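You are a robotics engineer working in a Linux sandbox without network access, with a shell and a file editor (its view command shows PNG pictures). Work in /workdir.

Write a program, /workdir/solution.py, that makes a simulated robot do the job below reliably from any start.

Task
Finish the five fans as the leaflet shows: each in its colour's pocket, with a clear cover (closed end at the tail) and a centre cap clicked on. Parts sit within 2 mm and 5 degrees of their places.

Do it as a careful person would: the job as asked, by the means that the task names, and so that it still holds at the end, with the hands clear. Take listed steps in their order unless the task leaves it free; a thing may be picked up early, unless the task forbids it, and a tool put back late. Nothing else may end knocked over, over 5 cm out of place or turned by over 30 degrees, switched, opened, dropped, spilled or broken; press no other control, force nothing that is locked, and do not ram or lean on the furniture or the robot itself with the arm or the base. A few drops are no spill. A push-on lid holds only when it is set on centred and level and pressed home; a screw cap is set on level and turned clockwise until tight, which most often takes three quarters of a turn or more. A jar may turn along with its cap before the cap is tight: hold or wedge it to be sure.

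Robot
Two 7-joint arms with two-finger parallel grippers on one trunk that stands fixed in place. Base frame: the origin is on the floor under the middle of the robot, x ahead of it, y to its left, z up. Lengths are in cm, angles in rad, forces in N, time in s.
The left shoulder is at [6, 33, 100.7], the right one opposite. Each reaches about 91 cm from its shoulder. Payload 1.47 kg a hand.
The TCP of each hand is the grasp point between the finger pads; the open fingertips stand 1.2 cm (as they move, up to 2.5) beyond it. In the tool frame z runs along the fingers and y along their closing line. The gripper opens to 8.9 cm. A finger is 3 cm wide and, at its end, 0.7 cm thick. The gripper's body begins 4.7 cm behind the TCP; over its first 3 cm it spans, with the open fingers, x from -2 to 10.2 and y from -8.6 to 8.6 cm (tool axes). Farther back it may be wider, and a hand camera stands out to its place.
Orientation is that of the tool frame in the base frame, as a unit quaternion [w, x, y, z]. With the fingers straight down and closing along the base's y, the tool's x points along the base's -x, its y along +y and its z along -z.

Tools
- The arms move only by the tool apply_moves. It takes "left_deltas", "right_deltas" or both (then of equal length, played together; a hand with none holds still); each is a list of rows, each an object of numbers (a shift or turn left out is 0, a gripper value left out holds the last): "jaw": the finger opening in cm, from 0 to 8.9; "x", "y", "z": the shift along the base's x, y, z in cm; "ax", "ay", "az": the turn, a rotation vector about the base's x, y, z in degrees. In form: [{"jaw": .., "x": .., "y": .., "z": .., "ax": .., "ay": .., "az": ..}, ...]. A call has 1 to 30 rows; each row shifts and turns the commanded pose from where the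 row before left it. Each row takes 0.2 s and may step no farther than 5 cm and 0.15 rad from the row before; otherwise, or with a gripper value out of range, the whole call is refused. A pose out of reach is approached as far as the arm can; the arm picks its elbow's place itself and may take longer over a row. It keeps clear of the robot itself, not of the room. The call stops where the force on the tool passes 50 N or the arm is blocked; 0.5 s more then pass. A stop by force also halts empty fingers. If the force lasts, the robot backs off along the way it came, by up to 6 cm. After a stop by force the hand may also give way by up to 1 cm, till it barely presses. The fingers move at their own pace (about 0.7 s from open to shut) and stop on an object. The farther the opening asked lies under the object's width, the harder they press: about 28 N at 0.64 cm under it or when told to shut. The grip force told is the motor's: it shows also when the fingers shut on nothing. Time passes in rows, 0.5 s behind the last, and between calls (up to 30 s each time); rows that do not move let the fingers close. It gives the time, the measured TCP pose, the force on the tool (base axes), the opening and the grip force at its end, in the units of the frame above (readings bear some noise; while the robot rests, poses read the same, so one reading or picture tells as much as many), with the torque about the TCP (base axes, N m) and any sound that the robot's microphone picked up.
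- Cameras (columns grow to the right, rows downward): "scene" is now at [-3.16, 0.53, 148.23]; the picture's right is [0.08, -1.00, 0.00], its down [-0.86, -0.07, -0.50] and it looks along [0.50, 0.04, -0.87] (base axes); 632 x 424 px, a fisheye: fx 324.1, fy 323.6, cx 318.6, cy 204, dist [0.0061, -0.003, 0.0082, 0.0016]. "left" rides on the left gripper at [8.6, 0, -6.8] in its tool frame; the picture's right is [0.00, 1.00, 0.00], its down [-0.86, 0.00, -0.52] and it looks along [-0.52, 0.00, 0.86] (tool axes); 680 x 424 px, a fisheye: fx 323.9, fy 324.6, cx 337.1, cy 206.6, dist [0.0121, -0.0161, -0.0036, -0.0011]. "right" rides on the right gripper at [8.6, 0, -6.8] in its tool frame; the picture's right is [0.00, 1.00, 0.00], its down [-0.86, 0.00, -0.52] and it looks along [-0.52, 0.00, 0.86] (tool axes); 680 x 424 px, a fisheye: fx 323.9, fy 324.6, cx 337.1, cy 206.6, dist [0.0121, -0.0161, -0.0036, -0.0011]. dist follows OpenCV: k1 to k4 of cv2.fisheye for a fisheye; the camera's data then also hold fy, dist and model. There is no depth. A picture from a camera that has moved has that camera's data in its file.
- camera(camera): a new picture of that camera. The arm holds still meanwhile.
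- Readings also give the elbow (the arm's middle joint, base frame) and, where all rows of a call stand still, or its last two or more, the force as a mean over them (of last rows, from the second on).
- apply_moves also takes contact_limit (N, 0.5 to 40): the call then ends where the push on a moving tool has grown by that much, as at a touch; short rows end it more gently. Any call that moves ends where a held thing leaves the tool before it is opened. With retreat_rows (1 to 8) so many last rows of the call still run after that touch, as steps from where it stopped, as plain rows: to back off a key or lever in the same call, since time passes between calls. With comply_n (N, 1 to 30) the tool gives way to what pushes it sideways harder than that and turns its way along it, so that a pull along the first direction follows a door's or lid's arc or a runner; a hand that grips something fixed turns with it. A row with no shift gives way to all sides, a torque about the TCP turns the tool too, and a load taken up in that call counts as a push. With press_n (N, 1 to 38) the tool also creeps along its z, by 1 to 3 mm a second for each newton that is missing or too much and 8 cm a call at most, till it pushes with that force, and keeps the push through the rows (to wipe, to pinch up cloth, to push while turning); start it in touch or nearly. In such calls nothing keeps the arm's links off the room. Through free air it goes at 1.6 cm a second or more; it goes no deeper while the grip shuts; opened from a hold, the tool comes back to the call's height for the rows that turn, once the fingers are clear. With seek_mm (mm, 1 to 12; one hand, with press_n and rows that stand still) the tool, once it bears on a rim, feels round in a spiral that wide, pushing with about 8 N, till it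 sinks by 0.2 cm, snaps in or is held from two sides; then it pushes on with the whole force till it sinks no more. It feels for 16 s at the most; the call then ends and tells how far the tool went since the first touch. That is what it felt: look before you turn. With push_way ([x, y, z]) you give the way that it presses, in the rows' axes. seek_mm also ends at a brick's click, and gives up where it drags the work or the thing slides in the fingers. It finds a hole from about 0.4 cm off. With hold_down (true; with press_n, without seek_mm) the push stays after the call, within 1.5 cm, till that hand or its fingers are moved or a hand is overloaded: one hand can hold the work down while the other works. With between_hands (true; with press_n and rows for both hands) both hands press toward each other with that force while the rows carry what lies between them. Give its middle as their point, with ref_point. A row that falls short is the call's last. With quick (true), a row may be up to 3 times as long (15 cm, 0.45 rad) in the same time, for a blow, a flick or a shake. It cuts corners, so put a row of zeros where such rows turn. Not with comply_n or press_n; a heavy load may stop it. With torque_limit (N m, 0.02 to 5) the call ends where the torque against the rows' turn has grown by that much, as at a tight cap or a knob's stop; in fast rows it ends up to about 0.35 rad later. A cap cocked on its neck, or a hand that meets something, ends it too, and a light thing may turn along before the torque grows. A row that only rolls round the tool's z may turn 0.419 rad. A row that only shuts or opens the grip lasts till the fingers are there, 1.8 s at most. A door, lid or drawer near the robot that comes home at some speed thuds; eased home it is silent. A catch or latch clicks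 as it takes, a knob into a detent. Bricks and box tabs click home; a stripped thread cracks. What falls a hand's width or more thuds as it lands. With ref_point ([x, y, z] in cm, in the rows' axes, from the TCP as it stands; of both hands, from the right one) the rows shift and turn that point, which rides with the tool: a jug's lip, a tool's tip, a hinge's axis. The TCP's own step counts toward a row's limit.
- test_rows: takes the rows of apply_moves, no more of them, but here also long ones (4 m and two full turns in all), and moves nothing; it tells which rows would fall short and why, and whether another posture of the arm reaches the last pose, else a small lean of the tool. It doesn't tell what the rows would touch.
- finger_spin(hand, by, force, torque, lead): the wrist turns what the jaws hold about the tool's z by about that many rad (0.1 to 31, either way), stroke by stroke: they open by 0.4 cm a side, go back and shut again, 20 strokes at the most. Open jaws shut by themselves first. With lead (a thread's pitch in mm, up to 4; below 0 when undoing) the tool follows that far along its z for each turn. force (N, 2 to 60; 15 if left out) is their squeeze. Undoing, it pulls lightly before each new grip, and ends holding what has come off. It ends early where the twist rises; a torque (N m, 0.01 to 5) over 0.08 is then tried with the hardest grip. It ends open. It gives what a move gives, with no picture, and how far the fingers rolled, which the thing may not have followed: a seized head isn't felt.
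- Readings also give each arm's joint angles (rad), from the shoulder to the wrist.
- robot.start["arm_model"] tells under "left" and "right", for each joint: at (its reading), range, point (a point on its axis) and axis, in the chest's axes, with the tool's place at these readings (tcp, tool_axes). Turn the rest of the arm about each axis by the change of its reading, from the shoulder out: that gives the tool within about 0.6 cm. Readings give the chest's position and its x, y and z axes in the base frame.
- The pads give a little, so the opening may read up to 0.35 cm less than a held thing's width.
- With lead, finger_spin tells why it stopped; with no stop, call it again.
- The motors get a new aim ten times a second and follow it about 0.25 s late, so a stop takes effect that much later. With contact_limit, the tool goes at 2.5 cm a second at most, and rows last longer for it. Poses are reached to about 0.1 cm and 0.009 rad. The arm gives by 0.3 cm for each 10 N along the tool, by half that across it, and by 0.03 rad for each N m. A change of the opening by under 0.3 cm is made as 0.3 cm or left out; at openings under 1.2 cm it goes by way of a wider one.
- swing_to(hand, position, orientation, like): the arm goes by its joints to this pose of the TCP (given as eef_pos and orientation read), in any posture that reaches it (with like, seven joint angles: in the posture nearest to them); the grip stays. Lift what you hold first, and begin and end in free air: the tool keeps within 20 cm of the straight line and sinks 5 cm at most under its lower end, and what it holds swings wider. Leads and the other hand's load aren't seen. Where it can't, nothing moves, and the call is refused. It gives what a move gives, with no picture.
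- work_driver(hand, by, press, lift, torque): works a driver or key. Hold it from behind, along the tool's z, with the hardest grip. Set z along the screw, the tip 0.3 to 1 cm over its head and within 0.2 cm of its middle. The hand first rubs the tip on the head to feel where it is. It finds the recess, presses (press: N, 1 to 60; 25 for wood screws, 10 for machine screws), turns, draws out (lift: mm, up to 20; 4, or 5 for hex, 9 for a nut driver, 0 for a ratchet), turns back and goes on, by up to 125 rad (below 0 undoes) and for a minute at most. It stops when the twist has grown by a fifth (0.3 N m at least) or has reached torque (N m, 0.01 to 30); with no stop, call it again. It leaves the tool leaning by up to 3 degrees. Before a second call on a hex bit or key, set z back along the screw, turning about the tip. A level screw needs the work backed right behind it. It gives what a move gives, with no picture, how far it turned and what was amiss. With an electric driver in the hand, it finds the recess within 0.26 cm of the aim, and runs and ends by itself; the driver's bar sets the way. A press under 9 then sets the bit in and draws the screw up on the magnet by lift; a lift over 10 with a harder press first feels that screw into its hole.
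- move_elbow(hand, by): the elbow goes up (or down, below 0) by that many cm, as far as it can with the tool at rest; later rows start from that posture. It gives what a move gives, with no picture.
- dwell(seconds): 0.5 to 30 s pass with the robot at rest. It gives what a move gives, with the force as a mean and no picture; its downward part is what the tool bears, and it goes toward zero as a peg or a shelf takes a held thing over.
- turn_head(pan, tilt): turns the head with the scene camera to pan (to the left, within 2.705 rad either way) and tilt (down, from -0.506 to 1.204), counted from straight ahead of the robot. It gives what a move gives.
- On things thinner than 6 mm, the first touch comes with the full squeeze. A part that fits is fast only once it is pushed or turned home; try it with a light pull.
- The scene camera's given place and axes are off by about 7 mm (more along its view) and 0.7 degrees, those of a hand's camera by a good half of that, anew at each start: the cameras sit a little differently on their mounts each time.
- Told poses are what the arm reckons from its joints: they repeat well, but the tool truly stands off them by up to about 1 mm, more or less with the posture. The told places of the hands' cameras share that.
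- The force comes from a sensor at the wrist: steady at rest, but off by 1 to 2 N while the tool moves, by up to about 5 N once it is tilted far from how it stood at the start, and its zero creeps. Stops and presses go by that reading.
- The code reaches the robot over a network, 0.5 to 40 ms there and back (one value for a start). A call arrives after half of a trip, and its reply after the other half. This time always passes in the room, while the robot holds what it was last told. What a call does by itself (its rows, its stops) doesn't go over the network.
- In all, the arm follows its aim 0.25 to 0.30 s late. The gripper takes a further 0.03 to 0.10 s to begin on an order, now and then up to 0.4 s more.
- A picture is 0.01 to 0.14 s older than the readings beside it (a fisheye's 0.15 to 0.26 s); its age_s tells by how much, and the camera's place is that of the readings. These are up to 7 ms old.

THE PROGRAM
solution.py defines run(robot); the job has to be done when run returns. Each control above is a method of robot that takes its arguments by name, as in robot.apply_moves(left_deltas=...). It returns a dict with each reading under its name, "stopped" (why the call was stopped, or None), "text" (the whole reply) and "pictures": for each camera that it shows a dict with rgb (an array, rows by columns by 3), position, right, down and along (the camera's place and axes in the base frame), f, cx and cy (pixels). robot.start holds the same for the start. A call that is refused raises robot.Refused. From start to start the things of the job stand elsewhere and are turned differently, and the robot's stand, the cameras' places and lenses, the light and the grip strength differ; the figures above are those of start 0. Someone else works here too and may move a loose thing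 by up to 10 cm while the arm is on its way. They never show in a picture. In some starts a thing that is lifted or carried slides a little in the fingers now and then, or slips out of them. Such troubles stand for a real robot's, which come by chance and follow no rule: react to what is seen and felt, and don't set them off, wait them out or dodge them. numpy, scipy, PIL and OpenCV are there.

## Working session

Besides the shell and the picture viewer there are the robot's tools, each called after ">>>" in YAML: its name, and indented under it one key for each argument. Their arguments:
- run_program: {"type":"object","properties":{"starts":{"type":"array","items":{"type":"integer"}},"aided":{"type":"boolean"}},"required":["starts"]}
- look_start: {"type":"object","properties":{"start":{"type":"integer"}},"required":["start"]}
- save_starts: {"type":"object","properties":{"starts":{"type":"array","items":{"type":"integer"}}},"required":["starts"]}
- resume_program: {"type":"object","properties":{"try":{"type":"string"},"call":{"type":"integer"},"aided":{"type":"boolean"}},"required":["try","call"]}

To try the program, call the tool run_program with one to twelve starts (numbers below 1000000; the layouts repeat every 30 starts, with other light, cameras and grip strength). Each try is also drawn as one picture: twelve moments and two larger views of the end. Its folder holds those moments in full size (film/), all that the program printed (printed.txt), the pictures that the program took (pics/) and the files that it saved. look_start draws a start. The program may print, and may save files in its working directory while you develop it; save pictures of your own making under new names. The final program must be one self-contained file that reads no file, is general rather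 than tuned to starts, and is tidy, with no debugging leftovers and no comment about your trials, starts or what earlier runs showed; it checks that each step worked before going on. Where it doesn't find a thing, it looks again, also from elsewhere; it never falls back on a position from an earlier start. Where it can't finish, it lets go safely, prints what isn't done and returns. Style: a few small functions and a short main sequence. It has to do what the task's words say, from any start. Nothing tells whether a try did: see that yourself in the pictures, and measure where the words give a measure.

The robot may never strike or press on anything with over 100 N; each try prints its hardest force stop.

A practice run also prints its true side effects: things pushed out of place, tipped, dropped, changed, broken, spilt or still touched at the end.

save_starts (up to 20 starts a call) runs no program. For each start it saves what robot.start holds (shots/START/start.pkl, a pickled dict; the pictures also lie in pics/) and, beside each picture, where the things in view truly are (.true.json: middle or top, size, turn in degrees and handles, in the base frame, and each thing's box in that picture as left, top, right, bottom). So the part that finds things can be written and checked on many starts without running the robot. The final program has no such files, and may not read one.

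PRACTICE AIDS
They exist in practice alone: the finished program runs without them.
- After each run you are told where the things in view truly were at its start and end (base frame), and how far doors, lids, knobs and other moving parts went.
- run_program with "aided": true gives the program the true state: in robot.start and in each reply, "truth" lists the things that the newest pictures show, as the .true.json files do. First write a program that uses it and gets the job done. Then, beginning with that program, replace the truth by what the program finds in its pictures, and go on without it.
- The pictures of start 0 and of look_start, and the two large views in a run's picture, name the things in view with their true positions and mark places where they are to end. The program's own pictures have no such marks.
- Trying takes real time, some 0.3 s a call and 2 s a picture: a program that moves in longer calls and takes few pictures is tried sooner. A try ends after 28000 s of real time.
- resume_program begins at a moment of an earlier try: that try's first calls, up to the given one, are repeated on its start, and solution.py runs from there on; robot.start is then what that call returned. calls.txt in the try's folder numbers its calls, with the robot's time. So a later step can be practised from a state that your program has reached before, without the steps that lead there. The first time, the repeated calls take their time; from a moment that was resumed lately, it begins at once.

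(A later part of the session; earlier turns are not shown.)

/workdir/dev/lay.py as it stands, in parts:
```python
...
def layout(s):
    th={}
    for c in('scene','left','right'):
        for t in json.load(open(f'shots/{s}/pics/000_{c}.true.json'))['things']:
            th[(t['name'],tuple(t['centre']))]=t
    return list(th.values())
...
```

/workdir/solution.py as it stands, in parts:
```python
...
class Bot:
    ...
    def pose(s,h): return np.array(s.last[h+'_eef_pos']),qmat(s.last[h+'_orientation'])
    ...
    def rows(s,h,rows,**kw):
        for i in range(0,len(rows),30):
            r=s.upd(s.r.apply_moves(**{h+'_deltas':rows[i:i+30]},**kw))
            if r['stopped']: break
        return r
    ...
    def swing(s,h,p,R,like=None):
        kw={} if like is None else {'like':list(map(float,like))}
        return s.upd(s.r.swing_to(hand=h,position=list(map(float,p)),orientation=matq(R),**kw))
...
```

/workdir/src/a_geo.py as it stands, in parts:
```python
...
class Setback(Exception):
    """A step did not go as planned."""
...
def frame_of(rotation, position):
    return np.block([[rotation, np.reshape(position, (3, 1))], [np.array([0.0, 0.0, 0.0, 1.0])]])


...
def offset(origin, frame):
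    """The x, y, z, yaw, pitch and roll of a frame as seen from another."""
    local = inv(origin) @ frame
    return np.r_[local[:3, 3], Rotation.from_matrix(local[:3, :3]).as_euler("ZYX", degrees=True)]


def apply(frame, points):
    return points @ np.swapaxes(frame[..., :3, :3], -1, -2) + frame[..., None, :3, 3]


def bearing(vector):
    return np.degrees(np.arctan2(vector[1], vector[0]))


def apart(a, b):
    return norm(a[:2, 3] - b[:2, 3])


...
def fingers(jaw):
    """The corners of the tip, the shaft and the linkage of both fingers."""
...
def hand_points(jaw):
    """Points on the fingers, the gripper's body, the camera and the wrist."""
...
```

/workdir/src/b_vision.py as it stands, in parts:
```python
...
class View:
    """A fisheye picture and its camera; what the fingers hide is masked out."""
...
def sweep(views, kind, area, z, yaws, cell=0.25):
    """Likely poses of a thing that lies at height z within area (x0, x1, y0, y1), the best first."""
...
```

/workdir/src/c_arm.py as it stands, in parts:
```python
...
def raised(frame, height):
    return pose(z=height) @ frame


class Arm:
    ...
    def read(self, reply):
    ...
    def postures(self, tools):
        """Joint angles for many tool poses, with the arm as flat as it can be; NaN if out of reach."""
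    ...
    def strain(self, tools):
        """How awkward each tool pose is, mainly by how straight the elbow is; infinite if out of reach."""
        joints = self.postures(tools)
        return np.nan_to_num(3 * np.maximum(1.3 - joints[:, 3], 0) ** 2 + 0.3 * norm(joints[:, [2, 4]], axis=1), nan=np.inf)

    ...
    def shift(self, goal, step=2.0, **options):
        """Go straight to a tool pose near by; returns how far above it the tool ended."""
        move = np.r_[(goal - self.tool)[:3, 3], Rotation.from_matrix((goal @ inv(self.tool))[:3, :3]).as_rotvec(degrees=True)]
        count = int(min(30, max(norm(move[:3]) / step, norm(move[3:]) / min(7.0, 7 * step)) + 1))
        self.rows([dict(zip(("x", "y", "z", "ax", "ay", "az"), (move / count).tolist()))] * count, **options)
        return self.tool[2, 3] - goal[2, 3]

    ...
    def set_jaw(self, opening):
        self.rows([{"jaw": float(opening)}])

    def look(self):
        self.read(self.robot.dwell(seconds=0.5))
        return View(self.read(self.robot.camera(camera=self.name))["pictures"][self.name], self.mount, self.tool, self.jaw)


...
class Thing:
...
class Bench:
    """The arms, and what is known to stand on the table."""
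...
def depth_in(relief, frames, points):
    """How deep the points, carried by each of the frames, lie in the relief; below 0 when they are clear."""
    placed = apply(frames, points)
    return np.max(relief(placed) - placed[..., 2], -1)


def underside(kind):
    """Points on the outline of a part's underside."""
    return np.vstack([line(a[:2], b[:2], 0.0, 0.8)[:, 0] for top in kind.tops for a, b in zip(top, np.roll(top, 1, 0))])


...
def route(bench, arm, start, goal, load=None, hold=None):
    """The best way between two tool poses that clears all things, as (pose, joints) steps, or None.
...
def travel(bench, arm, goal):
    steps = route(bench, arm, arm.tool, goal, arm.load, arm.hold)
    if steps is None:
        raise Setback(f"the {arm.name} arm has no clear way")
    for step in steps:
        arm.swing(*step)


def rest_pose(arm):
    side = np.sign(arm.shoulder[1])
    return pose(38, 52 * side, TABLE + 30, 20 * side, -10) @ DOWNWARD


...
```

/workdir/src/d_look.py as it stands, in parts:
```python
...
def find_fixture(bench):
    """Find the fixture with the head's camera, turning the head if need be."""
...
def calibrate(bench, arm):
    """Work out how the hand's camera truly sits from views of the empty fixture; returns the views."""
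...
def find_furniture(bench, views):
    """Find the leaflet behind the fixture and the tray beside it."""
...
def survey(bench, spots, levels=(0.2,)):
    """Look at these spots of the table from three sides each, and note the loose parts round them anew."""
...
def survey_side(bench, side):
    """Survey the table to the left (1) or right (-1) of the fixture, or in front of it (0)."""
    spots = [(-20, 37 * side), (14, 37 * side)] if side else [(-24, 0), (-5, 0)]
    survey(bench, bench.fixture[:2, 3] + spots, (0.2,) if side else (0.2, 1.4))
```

```bash
cd /workdir && cat > src/e_plan.py <<'E'


# ---------------------------------------------------------------- choosing a grip

@dataclass(eq=False)
class Grip:
    hold: np.ndarray        # the tool's pose in the part's frame once the fingers have closed
    approach: np.ndarray    # the same before that; the closing fingers line a skew part up
    width: float
    opening: float
    points: np.ndarray      # the room that the open and the closed hand need, in the tool frame
    cost: float
    fine: bool              # good enough to put the part in its place with


def make_grip(width, low, contact, along, yaw, tilt, skew=0, roll=0, cost=0.0):
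    """A grip with the fingers' lowest corner at height low, and the pads centred contact above that."""
    lean, slant, tip = np.radians([tilt, abs(skew), abs(roll)])
    back = -contact * np.tan(lean)
    front = min(contact / max(np.tan(lean), 1e-6), 3 / np.cos(lean) + back)
    hand = pose(yaw=yaw) @ pose(-(back + front) / 2, 0, low, pitch=-tilt) @ DOWNWARD @ pose(1.5, 0, -TIP)
    opening = min(8.9, (width + 3 * np.sin(slant)) / np.cos(slant) + (1.4 if width < 4 else 2.6))
    approach = pose(along, 0, np.sin(tip) * (opening / 2 + 0.7), skew, 0, roll) @ hand
    return Grip(pose(along) @ hand, approach, width, opening, np.vstack([hand_points(opening), hand_points(width)]),
                cost + abs(tilt - 10) / 30 + abs(skew) / 12 + abs(roll) / 3, cost == yaw == skew == roll == 0 and tilt <= 30)


def fouls_fan(grip):
    """Whether a hand at the handle would meet the fan's head, or a hand at the head its handle."""
    x, y, z = np.vstack([apply(tool, grip.points) for tool in (grip.hold, grip.approach)]).T
    return np.any((np.hypot(x, y) < 2.9) & (z < 7.2) if grip.width < 4 else (x < -2) & (x > -13) & (abs(y) < 2) & (z < 3.8))


@lru_cache
def grips(kind):
    tilts = (0, 10, 20, 30, 40, 50, 57)
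    if kind is CAP:
        return [make_grip(2.4, 0.2, 0.5, 0, 0, tilt) for tilt in tilts]
    if kind is COVER:
        return [make_grip(3.2, 0.22, 0.55, *angles, cost=abs(angles[0]) / 4)
                for angles in product((0, -2, 2), (0, 180), tilts, (0, -15, 15, -30, 30, -42, 42), (0, -5, 5))]
    at_handle = [make_grip(2.7, 1.0, 1.5, *angles, cost=abs(angles[0] + 5.5) / 4)
                 for angles in product((-5.5, -7.5, -9.5), (0, 180), tilts, (0, -15, 15, -30, 30))]
    at_head = [make_grip(4.8, 0.6, 2.2, 0, yaw, tilt, cost=1.5) for yaw, tilt in product(range(0, 360, 15), tilts)]
    return [grip for grip in at_handle + at_head if not fouls_fan(grip)]


def options(bench, arm, part, place, choices):
    """The grips that work with the part at this place, as {grip: (cost, the part's pose)}; a cap may be turned."""
    turns = np.array([pose(yaw=yaw) for yaw in range(0, 360, 15 if part.kind is CAP else 360)])
    pairs = list(product(choices, place @ turns))
    if not pairs:
        return {}
    tools = np.array([frame @ (grip.approach if place is part.pose else grip.hold) for grip, frame in pairs])
    costs = np.array([grip.cost for grip, _ in pairs]) + 0.002 * np.abs(bearing(tools[:, :, 0].T))
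    costs += np.maximum(arm.strain(tools), arm.strain(raised(tools, 3.0)))
    points = np.array([grip.points for grip, _ in pairs])
    for margin, penalty in (0.1, np.inf), (0.35, 1.0), (0.8, 0.3):
        costs[depth_in(bench.relief(margin, part), tools, points) > -0.08] += penalty
    return {pairs[k][0]: (costs[k], pairs[k][1]) for k in np.argsort(-costs) if np.isfinite(costs[k])}


@dataclass
class Move:
    arm: Arm
    grip: Grip
    source: np.ndarray
    target: np.ndarray


def best_move(bench, part, source, target, choices):
    """The cheapest way for one hand to take the part from source to target; choices are grips by arm."""
    moves = []
    for arm, offered in choices.items():
        ends = options(bench, arm, part, target, offered)
        for grip, (cost, start) in options(bench, arm, part, source, list(ends)).items():
            moves.append((cost + ends[grip][0], Move(arm, grip, start, ends[grip][1])))
    for _, move in sorted(moves, key=lambda move: move[0])[:4]:
        hold = move.grip.hold
        if route(bench, move.arm, move.source @ hold, raised(move.target, 1.5) @ hold, part, hold):
            return move
    return None


def free_spots(bench, part, source, target):
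    """Free places for the part on the table in front of the fixture, those nearest to its way first."""
    middle = pose(x=4.7 if part.kind is FAN else 0.0)
    yaws = [0] if part.kind is CAP else [0, -45, 45, -90, 90, -135, 135, 180]
    spots = [(bench.fixture @ pose(x, y, TABLE - bench.fixture[2, 3], yaw) @ middle, abs(yaw))
             for x, y, yaw in product((-21, -26, -31), range(-32, 33, 8), yaws)]
    relief, outline = bench.relief(2.5, part), underside(part.kind)
    spots = [(apart(spot, source) + apart(spot, target) + yaw / 6, spot) for spot, yaw in spots
             if relief(apply(spot, outline)).max() == TABLE]
    return [spot for _, spot in sorted(spots, key=lambda spot: spot[0])]


def plan(bench, part, pockets):
    """The part's next move and the pocket where it ends, or None for a stop on the way to change grips."""
    fine = {arm: [grip for grip in grips(part.kind) if grip.fine] for arm in bench.arms}
    for pocket in pockets:
        move = best_move(bench, part, part.pose, bench.seat(part.kind, pocket), fine)
        if move:
            return move, pocket
    seat, fetching = bench.seat(part.kind, pockets[0]), {}
    for arm in bench.arms:
        possible = options(bench, arm, part, part.pose, grips(part.kind))
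        fetching[arm] = sorted(possible, key=lambda grip: possible[grip][0])[:8]
    for spot in free_spots(bench, part, part.pose, seat)[:60]:
        move = best_move(bench, part, part.pose, spot, fetching)
        if move and best_move(bench, part, spot, seat, fine):
            return move, None
    raise Setback(f"no hand can fetch the {part.kind.name} at {part.pose[:2, 3].round()}")
E
cat > src/f_skill.py <<'E'


# ---------------------------------------------------------------- handling the parts

def refit(views, kind, guess, spread, least=0.55):
    """The true pose of a thing that should be about at the guess."""
    found, match = fit(views, kind, guess, spread, (12, 8, 5, 3, 2, 2))
    check("refit %.2f" % match, kind, found, guess)  #D
    if match < least:
        raise Setback(f"the {kind.name} is not where it should be")
    return found


def take(bench, part, move):
    """Pick a part up; it is looked at from above and once more between the open fingers."""
    arm, grip, part.pose = move.arm, move.grip, move.source
    use(bench, arm)
    travel(bench, arm, raised(part.pose @ grip.approach, 7.0 if part.kind is FAN else 3.5))
    arm.set_jaw(grip.opening)
    spread = (0.5, 0.5, 0.06, 0.01 if part.kind is CAP else 3.0, 0.2, 0.2)
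    for _ in range(2):
        part.pose = refit([arm.look()], part.kind, part.pose, spread)
        short = arm.shift(part.pose @ grip.approach, 0.5, contact_limit=4)
        note("down", short)  #D
        if short > 0.4:
            raise Setback(f"the fingers met something beside the {part.kind.name}")
    along, _, up = offset(arm.tool @ inv(grip.approach), part.pose)[:3]
    arm.set_jaw(grip.width - 0.9)
    note("closed", arm.jaw, along, up)  #D
    if abs(arm.jaw - grip.width) > 0.5:
        raise Setback(f"the fingers did not close on the {part.kind.name}")
    bench.loose.remove(part)
    arm.load, arm.hold = part, pose(-along, 0, -up) @ grip.hold


def release(arm):
    """Open the fingers and rise; returns the part that was held."""
    part, arm.load = arm.load, None
    part.pose = arm.tool @ inv(arm.hold)
    arm.set_jaw(min(8.9, arm.jaw + 1.3))
    arm.shift(raised(arm.tool, 3.0))
    return part


def set_down(bench, arm, spot):
    travel(bench, arm, raised(spot, 1.0) @ arm.hold)
    arm.shift(raised(spot, -0.4) @ arm.hold, 0.15, contact_limit=3)
    part = release(arm)
    part.pose = pose(*part.pose[:2, 3], TABLE, bearing(part.pose[:, 0]))
    bench.loose.append(part)


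def check_hold(arm, view):
    """Measure how the part lies in the fingers."""
    told = arm.tool @ inv(arm.hold)
    seen = refit([view], arm.load.kind, told, (0.4, 0.15, 0.2, 1.0, 2.0, 0.3))
    arm.hold = inv(seen) @ arm.tool


def lower_in(arm, place, top, bottom, asides):
    """Lower the held part from top to bottom over its place; where it lands on a rim, try a little aside."""
    for aside in asides:
        goal = place @ pose(*aside) @ arm.hold
        arm.shift(raised(goal, top), 0.3)
        short = arm.shift(raised(goal, bottom), 0.08, contact_limit=2.5)
        note("lower", aside, short, offset(goal, arm.tool) * (1, -1, -1, -1, -1, 1))  #D
        if short < 0.25 or arm.snapped:
            return pose(*aside)
        arm.shift(raised(arm.tool, top - bottom - short))
    raise Setback(f"the {arm.load.kind.name} does not go in")


def round_about(step):
    return [(0, 0)] + [(step * np.cos(a), step * np.sin(a)) for a in np.radians(range(0, 360, 60))]


def press_home(arm):
    for force in (18, 28, 38):
        if not arm.snapped:
            arm.rows([{}] * 6, press_n=force, push_way=[0, 0, -1])
            note("press", force, arm.snapped, arm.tool[:3, 3])  #D
    if not arm.snapped:
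        raise Setback(f"the {arm.load.kind.name} did not click")


def sight_fan(bench, view, pocket):
    fan = bench.placed[FAN, pocket]
    fan.pose = refit([view], FAN, fan.pose, (0.3, 0.3, 0.1, 0.3, 0.05, 0.05), 0.4)
    return fan.pose


def sight_pocket(bench, views, pocket):
    return refit(views, FIXTURE, bench.fixture, (0.2, 0.2, 0.05, 0.1, 0.05, 0.05), 0.3) @ POCKETS[pocket]


def seat_fan(bench, arm, pocket, target):
    travel(bench, arm, raised(target, 2.0) @ arm.hold)
    view = arm.look()
    check_hold(arm, view)
    seat = sight_pocket(bench, [view], pocket)
    lower_in(arm, seat, 1.3, 0.05, round_about(0.3))
    fan = release(arm)
    fan.pose = refit([arm.look()], FAN, seat, (0.3, 0.3, 0.2, 2.0, 1.0, 1.0))
    if np.any(np.abs(offset(seat, fan.pose)) > (0.5, 0.4, 0.3, 3, 2, 3)):
        raise Setback("the fan does not sit in its pocket")
    fan.pose = pose(*fan.pose[:2, 3], seat[2, 3], bearing(fan.pose[:, 0]))
    return fan


def click_cover(bench, arm, pocket, target):
    """Set the open end over the handle's walls, lay the cover down, slide it up to the head and press."""
    travel(bench, arm, target @ pose(x=-1.5, z=2.2) @ arm.hold)
    view = arm.look()
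    check_hold(arm, view)
    seat = sight_fan(bench, view, pocket) @ COVER.seat
    nose_down = pose(x=4.5) @ pose(pitch=4) @ pose(x=-4.8)
    aside = lower_in(arm, seat @ nose_down, 1.2, 0.25, [(0, y) for y in (0, 0.1, -0.1, 0, 0.2, -0.2, 0.3, -0.3)])
    short = arm.shift(seat @ aside @ pose(x=-0.3, z=0.1) @ arm.hold, 0.08, contact_limit=4)
    note("level", short, offset(seat, arm.tool @ inv(arm.hold)))  #D
    if short > 0.25:
        raise Setback("the cover does not lie down")
    arm.shift(seat @ aside @ pose(z=0.05) @ arm.hold, 0.08)
    press_home(arm)
    return release(arm)


def click_cap(bench, arm, pocket, target):
    travel(bench, arm, pose(x=-2.5, z=2.0) @ target @ arm.hold)
    seat = frame_of(target[:3, :3], (sight_fan(bench, arm.look(), pocket) @ CAP.seat)[:3, 3])
    arm.shift(raised(seat, 1.5) @ arm.hold)
    lower_in(arm, seat, 1.0, 0.17, round_about(0.3))
    press_home(arm)
    return release(arm)


def let_go(bench, arm):
    """Bring a hand into a safe state: its load set down, its fingers open and raised."""
    if arm.load:
        here, grip = arm.tool @ inv(arm.hold), Grip(arm.hold, arm.hold, arm.jaw, arm.jaw, hand_points(arm.jaw + 1.3), 0.0, False)
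        for spot in free_spots(bench, arm.load, here, here)[:60]:
            for _, spot in options(bench, arm, arm.load, spot, [grip]).values():
                if route(bench, arm, arm.tool, raised(spot, 1.0) @ arm.hold, arm.load, arm.hold):
                    return set_down(bench, arm, spot)
        arm.shift(raised(arm.tool, -12), 0.5, contact_limit=3)
        bench.loose.append(release(arm))
    elif arm.tool[2, 3] < TABLE + 14:
        arm.set_jaw(min(8.9, arm.jaw + 0.8))
        arm.shift(raised(arm.tool, 3.0))


# ---------------------------------------------------------------- the job

def next_step(bench, kind, pockets):
    """Bring the nearest loose part of this kind to its place, or nearer to it."""
    for side in (0, 1, -1) if len(pockets) < len(POCKETS) else (1, 0, -1) if kind is FAN else (-1, 0, 1):
        parts = [part for part in bench.loose if part.kind is kind and part.pocket in (None, *pockets)]
        if parts:
            break
        survey_side(bench, side)
    else:
        raise Setback(f"no {kind.name} is to be seen")
    part = min(parts, key=lambda part: part.pose[0, 3])
    move, pocket = plan(bench, part, pockets if part.pocket is None else [part.pocket])
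    note("PLAN", kind.name, pocket, move.arm.name, offset(np.eye(4), move.source)[:4], "->", offset(np.eye(4), move.target)[:4], offset(np.eye(4), move.grip.approach @ DOWNWARD))  #D
    bench.busy = move.arm
    take(bench, part, move)
    if pocket is None:
        return set_down(bench, move.arm, move.target)
    move.arm.snapped = False
    bench.placed[kind, pocket] = {FAN: seat_fan, COVER: click_cover, CAP: click_cap}[kind](bench, move.arm, pocket, move.target)
    check("PLACED", kind, bench.placed[kind, pocket].pose)  #D


def fill(bench, kind):
    """Put a part of this kind on every pocket; after a setback, let go, look again and go on."""
    troubled = None
    for _ in range(30):
        pockets = [n for n in range(len(POCKETS)) if (kind, n) not in bench.placed]
        if not pockets:
            return
        try:
            if troubled:
                let_go(bench, troubled)
                spot, troubled = (troubled.tool @ pose(z=TIP))[:2, 3], None
                survey(bench, [spot], (0.2, 1.4))
            bench.busy = None
            next_step(bench, kind, pockets)
        except Setback as setback:
            print(f"Setback: {setback}.")
            note("SETBACK", setback); dump()  #D
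            troubled = bench.busy
    raise Setback(f"not all {kind.name}s are in place")


def run(robot):
    bench = Bench(robot)
    try:
        for arm in bench.arms:
            arm.swing(rest_pose(arm), arm.postures(rest_pose(arm)[None])[0])
        find_fixture(bench)
        find_furniture(bench, [view for arm in bench.arms for view in calibrate(bench, arm)])
        survey_side(bench, -1)
        survey_side(bench, 1)
        for kind in FAN, COVER, CAP:
            fill(bench, kind)
    except Setback as setback:
        print(f"Not finished: {setback}.")
    for arm in bench.arms:
        let_go(bench, arm)
        travel(bench, arm, rest_pose(arm))
E
cat > src/z_debug.py <<'E'


# ================= development hooks
import time as _time, pickle as _pickle, traceback as _tb
np.set_printoptions(precision=2, suppress=True, linewidth=200)
_S = dict(calls=0, t=0.0, truth=[], log=None, views=[], fits=[])
def _fmt(a): return "%.2f" % a if isinstance(a, (float, np.floating)) else str(np.round(a, 2).tolist()) if isinstance(a, np.ndarray) or (isinstance(a, tuple) and len(a) == 2) else str(a)
def note(*a):
    _S["log"].write("[%d %.0f] " % (_S["calls"], _S["t"]) + " ".join(map(_fmt, a)) + "\n"); _S["log"].flush()
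def _tpose(t):
    k = FAN if "unfinished" in t["name"] else COVER if "cover" in t["name"] else CAP if "cap" in t["name"] else None
    T = pose(*t["centre"], t["yaw"] + 90) @ pose(z=-t["size"][2] / 2)
    return k, (T @ pose(4.7) if k is FAN else T), t
def check(tag, kind, T, guess=None):
    c = [(tt, t) for k, tt, t in map(_tpose, _S["truth"]) if k is kind]
    s = ""
    if c:
        tt, t = min(c, key=lambda c: norm((c[0] - T)[:3, 3])); e = offset(T, tt)
        s = "true " + _fmt(e[:3 if kind is CAP else 4]) + (" tilt %s" % t["tilt"] if t["tilt"] else "")
    note(tag, kind.name, offset(np.eye(4), T) if guess is None else offset(guess, T), s)
    _S["fits"].append((_S["calls"], tag, kind.name, T, guess))
def dump():
    note("truth", [(t["name"][-5:], t["centre"], t["yaw"], t["tilt"]) for t in _S["truth"] if t["tilt"] and "leaf" not in t["name"]])
class _Spy:
    def __init__(s, robot): s._r = robot; s.start = robot.start; s.Refused = robot.Refused
    def __getattr__(s, name):
        def call(**kw):
            r = getattr(s._r, name)(**kw); _S["calls"] += 1; _S["t"] = r.get("time", _S["t"])
            if name == "camera": _S["truth"] = r.get("truth", [])
            heard = [l for l in r["text"].split("\n") if l.startswith("heard")]
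            if heard or (r.get("stopped") and "contact_limit" not in kw): note("   >>", name, r.get("stopped"), heard)
            return r
        return call
_look = Arm.look
def _spy_look(arm):
    v = _look(arm); _S["views"].append((_S["calls"], arm.name, arm.mount, arm.tool, arm.jaw, _S["truth"])); return v
Arm.look = _spy_look
_run = run
def run(robot):
    _S["log"] = open("notes.txt", "w"); t0 = _time.process_time()
    try: _run(_Spy(robot))
    except Exception: note(_tb.format_exc()); print("CRASH", _tb.format_exc()[-400:])
    note("cpu", _time.process_time() - t0)
    _pickle.dump({k: _S[k] for k in ("views", "fits")}, open("dbg.pkl", "wb"))
E
cat > build.sh <<'E'
#!/bin/bash
cd /workdir
if [ "$1" = final ]; then cat src/[a-y]_*.py | grep -v '#D$' > solution.py; else cat src/*.py > solution.py; fi
python3 -c "import ast;ast.parse(open('solution.py').read())" && wc -l solution.py
E
chmod +x build.sh; ./build.sh
cat > dev/plantest.py <<'E'
import sys,pickle,time; sys.path.insert(0,'dev')
exec(open('solution.py').read()); _S['log']=open('/dev/null','w')
from lay import layout
FY={}
class R: pass
def mkbench(s):
    r=R(); r.start=pickle.load(open(f'shots/{s}/start.pkl','rb')); b=Bench(r)
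    v=View(r.start['pictures']['scene']); g=sweep([v],FIXTURE,(55,75,-15,20),PLATE,np.arange(-3,3.1,1.5),.3)[0]
    x=63.3 if g[0,3]<65.8 else 68.3; y=round((g[1,3]-2)/5)*5+2; F=pose(x,y,75); b.fixture=F
    T=layout(s); tr=[t for t in T if 'tray' in t['name']]; lf=[t for t in T if 'finishing' in t['name']]
    if tr: tray=pose(*tr[0]['centre'][:2],74,tr[0]['yaw']+90)
    else: tray=fit([v],TRAY,sweep([v],TRAY,(x-12,x+12,y-45,y-25),74,np.arange(-6,6.1,1.5))[0],(1,1,.02,3,.02,.02),(3,2))[0]; tray=pose(x-2,y-32.2,74) if apart(tray,pose(x-2,y-32.2))<2.2 else tray
    leaf=pose(*lf[0]['centre'][:2],74,lf[0]['yaw']+90) if lf else F@pose(22.4,0,-1)
    b.furniture=[Thing(FIXTURE,F),Thing(NEIGHBOUR,F),Thing(LEAFLET,leaf),Thing(TRAY,tray)]
    for k,P,t in map(_tpose,T):
        if k and (k is not CAP or 'centre' in t['name']): b.loose.append(Thing(k,P))
    for a in b.arms: a.tool=rest_pose(a)
    return b
if __name__=='__main__':
  for s in map(int,sys.argv[1:]):
    b=mkbench(s); t0=time.time(); out=[]; rng=np.random.default_rng(s)
    fans=sorted([t for t in b.loose if t.kind is FAN],key=lambda t:-t.pose[0,3])
    for t,p in zip(fans,[0,2,4,3,1]): t.pocket=p
    for kind in FAN,COVER,CAP:
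        for _ in range(12):
            parts=[p for p in b.loose if p.kind is kind]
            if not parts: break
            pockets=[n for n in range(5) if (kind,n) not in b.placed and (kind is FAN or (FAN,n) in b.placed)]
            if not pockets: break
            part=min(parts,key=lambda p:p.pose[0,3])
            try: m,pk=plan(b,part,pockets if part.pocket is None else [part.pocket])
            except Setback as e: out.append('FAIL %s'%e); b.loose.remove(part); continue
            o=offset(np.eye(4),m.grip.approach@DOWNWARD); h=offset(np.eye(4),m.grip.hold@DOWNWARD); sk=offset(m.grip.hold@pose(),m.grip.approach)
            sk=offset(np.eye(4),m.grip.approach@inv(m.grip.hold))
            out.append(f"{m.arm.name[0].upper()}{'>' if pk is None else pk}t{-h[4]:.0f}"+(f"s{sk[3]:.0f}" if abs(sk[3])>1 else '')+(f"r{sk[5]:.0f}" if abs(sk[5])>1 else '')+('H' if m.grip.width>4 else ''))
            if not route(b,m.arm,rest_pose(m.arm),raised(m.source@m.grip.approach,7 if kind is FAN else 3.5)): out.append('NOROUTE')
            part.pose=m.target
            if pk is not None: b.loose.remove(part); b.placed[kind,pk]=part
        out.append('|')
    print(s,b.fixture[:2,3],' '.join(out),'%.0fs'%(time.time()-t0),flush=True)
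E
(python3 dev/plantest.py $(seq 0 14) > /tmp/p1 2>&1 & python3 dev/plantest.py $(seq 15 29) > /tmp/p2 2>&1; wait); cat /tmp/p1 /tmp/p2
```

```text
1008 solution.py
0 [63.3  7. ] L1t10 L3t10 L4t-0 L2t10 L0t10 | R0t10 R1t10 R2t10 R3t10 R>t10r5 L4t10 | L0t10 R1t10 R2t10 R3t10 R4t30 | 3s
1 [63.3 12. ] L1t10 L3t10 L4t10 L2t10 FAIL no hand can fetch the fan at [85. 47.] | L1t10 R2t10 R3t10 R4t10 | L1t10 R2t10 FAIL no hand can fetch the cap at [ 69. -32.] R3t10 R4t10 | 2s
2 [63.3 -3. ] R1t10 L3t10 L4t10 L2t10 L0t10 | L0t10 R1t10 R2t10 R3t10 R4t10 | R0t10 R1t10 R2t10 R3t10 R4t20 | 2s
3 [68.3  2. ] L1t10 L3t10 L4t10 L>t20 R2t10 L0t10 | R0t10 R1t10 R2t10 R3t10 FAIL no hand can fetch the cover at [ 87. -28.] | R0t30 R1t20 R2t10 R3t10 R4t30 | 15s
4 [63.3  2. ] R1t10 L3t10 L4t10 L>t10 NOROUTE R2t10 L0t10 | L0t10 R1t10 R2t10 R3t10 R4t10 | L0t20 R1t10 R2t10 R3t10 R4t10 | 2s
5 [68.3  7. ] L1t10 L3t10 L4t10 L2t10 L0t20 | R>t10 L0t10 R1t10 R2t10 R3t10 R4t20 | L0t30 R1t20 R2t10 R3t10 R4t10 | 3s
6 [68.3 -3. ] L1t10 L3t10 L>t10 R4t10 L2t10 L>t20H L0t10 | R0t10 R1t10 R2t10 R3t10 R>t40 R4t10 | R0t20 R1t30 R2t10 R3t10 R4t10 | 3s
7 [68.3  2. ] L1t10 L3t10 L4t10 L2t10 FAIL no hand can fetch the fan at [95. 34.] | R1t10 R2t10 R3t10 R4t10 | R1t20 R2t10 R3t10 R4t10 | 13s
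8 [63.3 -8. ] R1t10 L3t10 L4t20 L2t10 L0t10 | R0t10 R1t10 R2t10 R3t10 R4t20 NOROUTE | R0t10 R1t10 R2t10 R3t10 R4t10 | 2s
9 [68.3  2. ] L1t10 L3t10 L4t10 L2t10 L0t20 | R0t10 R1t10 R2t10 R3t10 R>t10 R4t10 | L0t10 R1t20 R2t10 R3t10 R4t10 | 3s
10 [68.3 -3. ] L1t10 L3t10 L4t20 L2t10 FAIL no hand can fetch the fan at [90. 33.] | R1t10 R2t10 R3t10 R4t10 | R1t10 R2t10 R3t10 R4t10 | 2s
11 [68.3  2. ] L1t10 L3t10 L4t10 L>t20 R2t10 L0t10 | R0t10 R1t10 R2t10 R3t10 FAIL no hand can fetch the cover at [ 81. -28.] | R0t30 R1t20 R2t10 R3t10 FAIL no hand can fetch the cap at [ 92. -23.] | 18s
12 [68.3  2. ] L1t10 L3t-0 L4t10 L2t10 FAIL no hand can fetch the fan at [91. 35.] | R1t10 R2t10 R3t10 R4t10 | L1t10 R2t10 R3t10 R4t10 | 2s
13 [63.3 -3. ] L1t10 L3t10 L>t10 R4t10 L2t10 L>t10H R0t10 | R0t10 R1t10 R2t10 R3t10 R4t10 | R0t10 R1t20 R2t10 R3t10 FAIL no hand can fetch the cap at [ 89. -27.] | 3s
14 [63.3  7. ] L1t10 L3t10 L4t10 L2t10 L0t10 | R0t10 R1t10 R2t10 R3t10 FAIL no hand can fetch the cover at [ 85. -22.] | L0t20 R1t10 R2t10 R3t10 R4t30 | 14s
15 [68.3  2. ] L1t10 L3t10 L4t10 L>t10H R2t10 L0t10 | R0t10 R1t10 R2t10 R3t10 R>t50 R4t10 | R0t30 R1t20 R2t10 R3t10 R4t10 | 4s
16 [68.3  2. ] L1t10 L3t10 L>t10 R4t10 L2t10 L>t20H L0t10 | R0t10 R1t10 R2t10 R3t10 FAIL no hand can fetch the cover at [ 78. -28.] | R0t30 R1t20 R2t10 R3t10 R>t50 R4t10 | 17s
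17 [68.3 -3. ] L1t10 L3t10 L4t20 L>t20H R2t10 L0t20 | R0t10 R1t10 R2t10 R3t10 FAIL no hand can fetch the cover at [ 78. -33.] | R0t20 R1t10 R2t10 R3t10 R4t30 | 16s
18 [63.3  7. ] L1t10 L3t10 L>t10 R4t10 L2t10 L0t30 | R0t10 R1t10 R2t10 R3t10 R>t10r5 L4t10 | L0t10 R1t20 R2t10 R3t10 R4t10 | 3s
19 [68.3  2. ] L1t10 L3t10 L>t10 R4t10 L2t10 L0t20 | R0t10 R1t10 R2t10 R3t10 | R0t30 R1t20 R2t10 R3t10 R4t30 | 2s
20 [68.3 12. ] L1t10 L3t10 L4t10 L2t10 L0t10 | R1t20 R2t10 R3t10 R4t10 FAIL no hand can fetch the cover at [ 78. -18.] | L0t10 R1t30 R2t20 R3t10 R4t30 | 17s
21 [63.3  7. ] L1t10 L3t10 L4t10 L2t10 L0t10 | R0t10 R1t10 R2t10 R3t10 R4t10 | L0t10 R1t10 R2t10 R3t10 R4t10 | 2s
22 [68.3  2. ] L1t10 L3t10 L4t10 L>t10 R2t10 L0t10 | R0t20 R1t10 R2t10 R3t10 FAIL no hand can fetch the cover at [ 79. -30.] | L0t10 R1t20 R2t10 R3t10 R4t10 | 18s
23 [63.3 12. ] L1t10 L3t10 L4t10 L2t10 L0t10 | L0t10 R1t10 R2t10 R3t10 R4t30 NOROUTE | L0t10 R1t20 R2t10 R3t10 R4t30 | 2s
24 [63.3  7. ] L1t10 L3t10 L4t10 L2t10 L0t10 | L0t10 R>t10r5 L1t10 R2t10 R3t10 R4t10 | L0t10 R1t10 R2t10 R3t10 R4t20 | 3s
25 [68.3 12. ] L1t10 L3t10 L4t20 L2t10 L0t30 | R1t20 R2t10 R3t10 R4t10 FAIL no hand can fetch the cover at [ 78. -18.] | L0t10 R1t30 R2t20 R3t10 R4t10 | 17s
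26 [63.3 -8. ] R1t10 L3t10 L4t20 L2t10 FAIL no hand can fetch the fan at [87. 23.] | R1t10 R2t10 R3t10 R4t10 | R1t10 R2t10 R3t10 R4t10 | 2s
27 [63.3  2. ] L1t10 L3t10 L4t-0 L2t10 L0t10 | R0t10 R1t10 R2t10 R3t10 R4t10 | R0t20 R1t10 R2t10 R3t10 R4t10 | 2s
28 [68.3  2. ] L1t10 L3t10 L4t10 L2t-0 L0t20 | L0t10 R1t10 R2t10 R3t10 FAIL no hand can fetch the cover at [ 78. -28.] | L0t10 R1t20 R2t10 R3t10 R4t30 | 16s
29 [63.3  2. ] L1t10 L3t10 L4t10 L2t10 L0t10 | L0t10 R1t10 R2t10 R3t10 R4t10 | R0t20 R1t10 R2t10 R3t10 R4t30 | 2s
```

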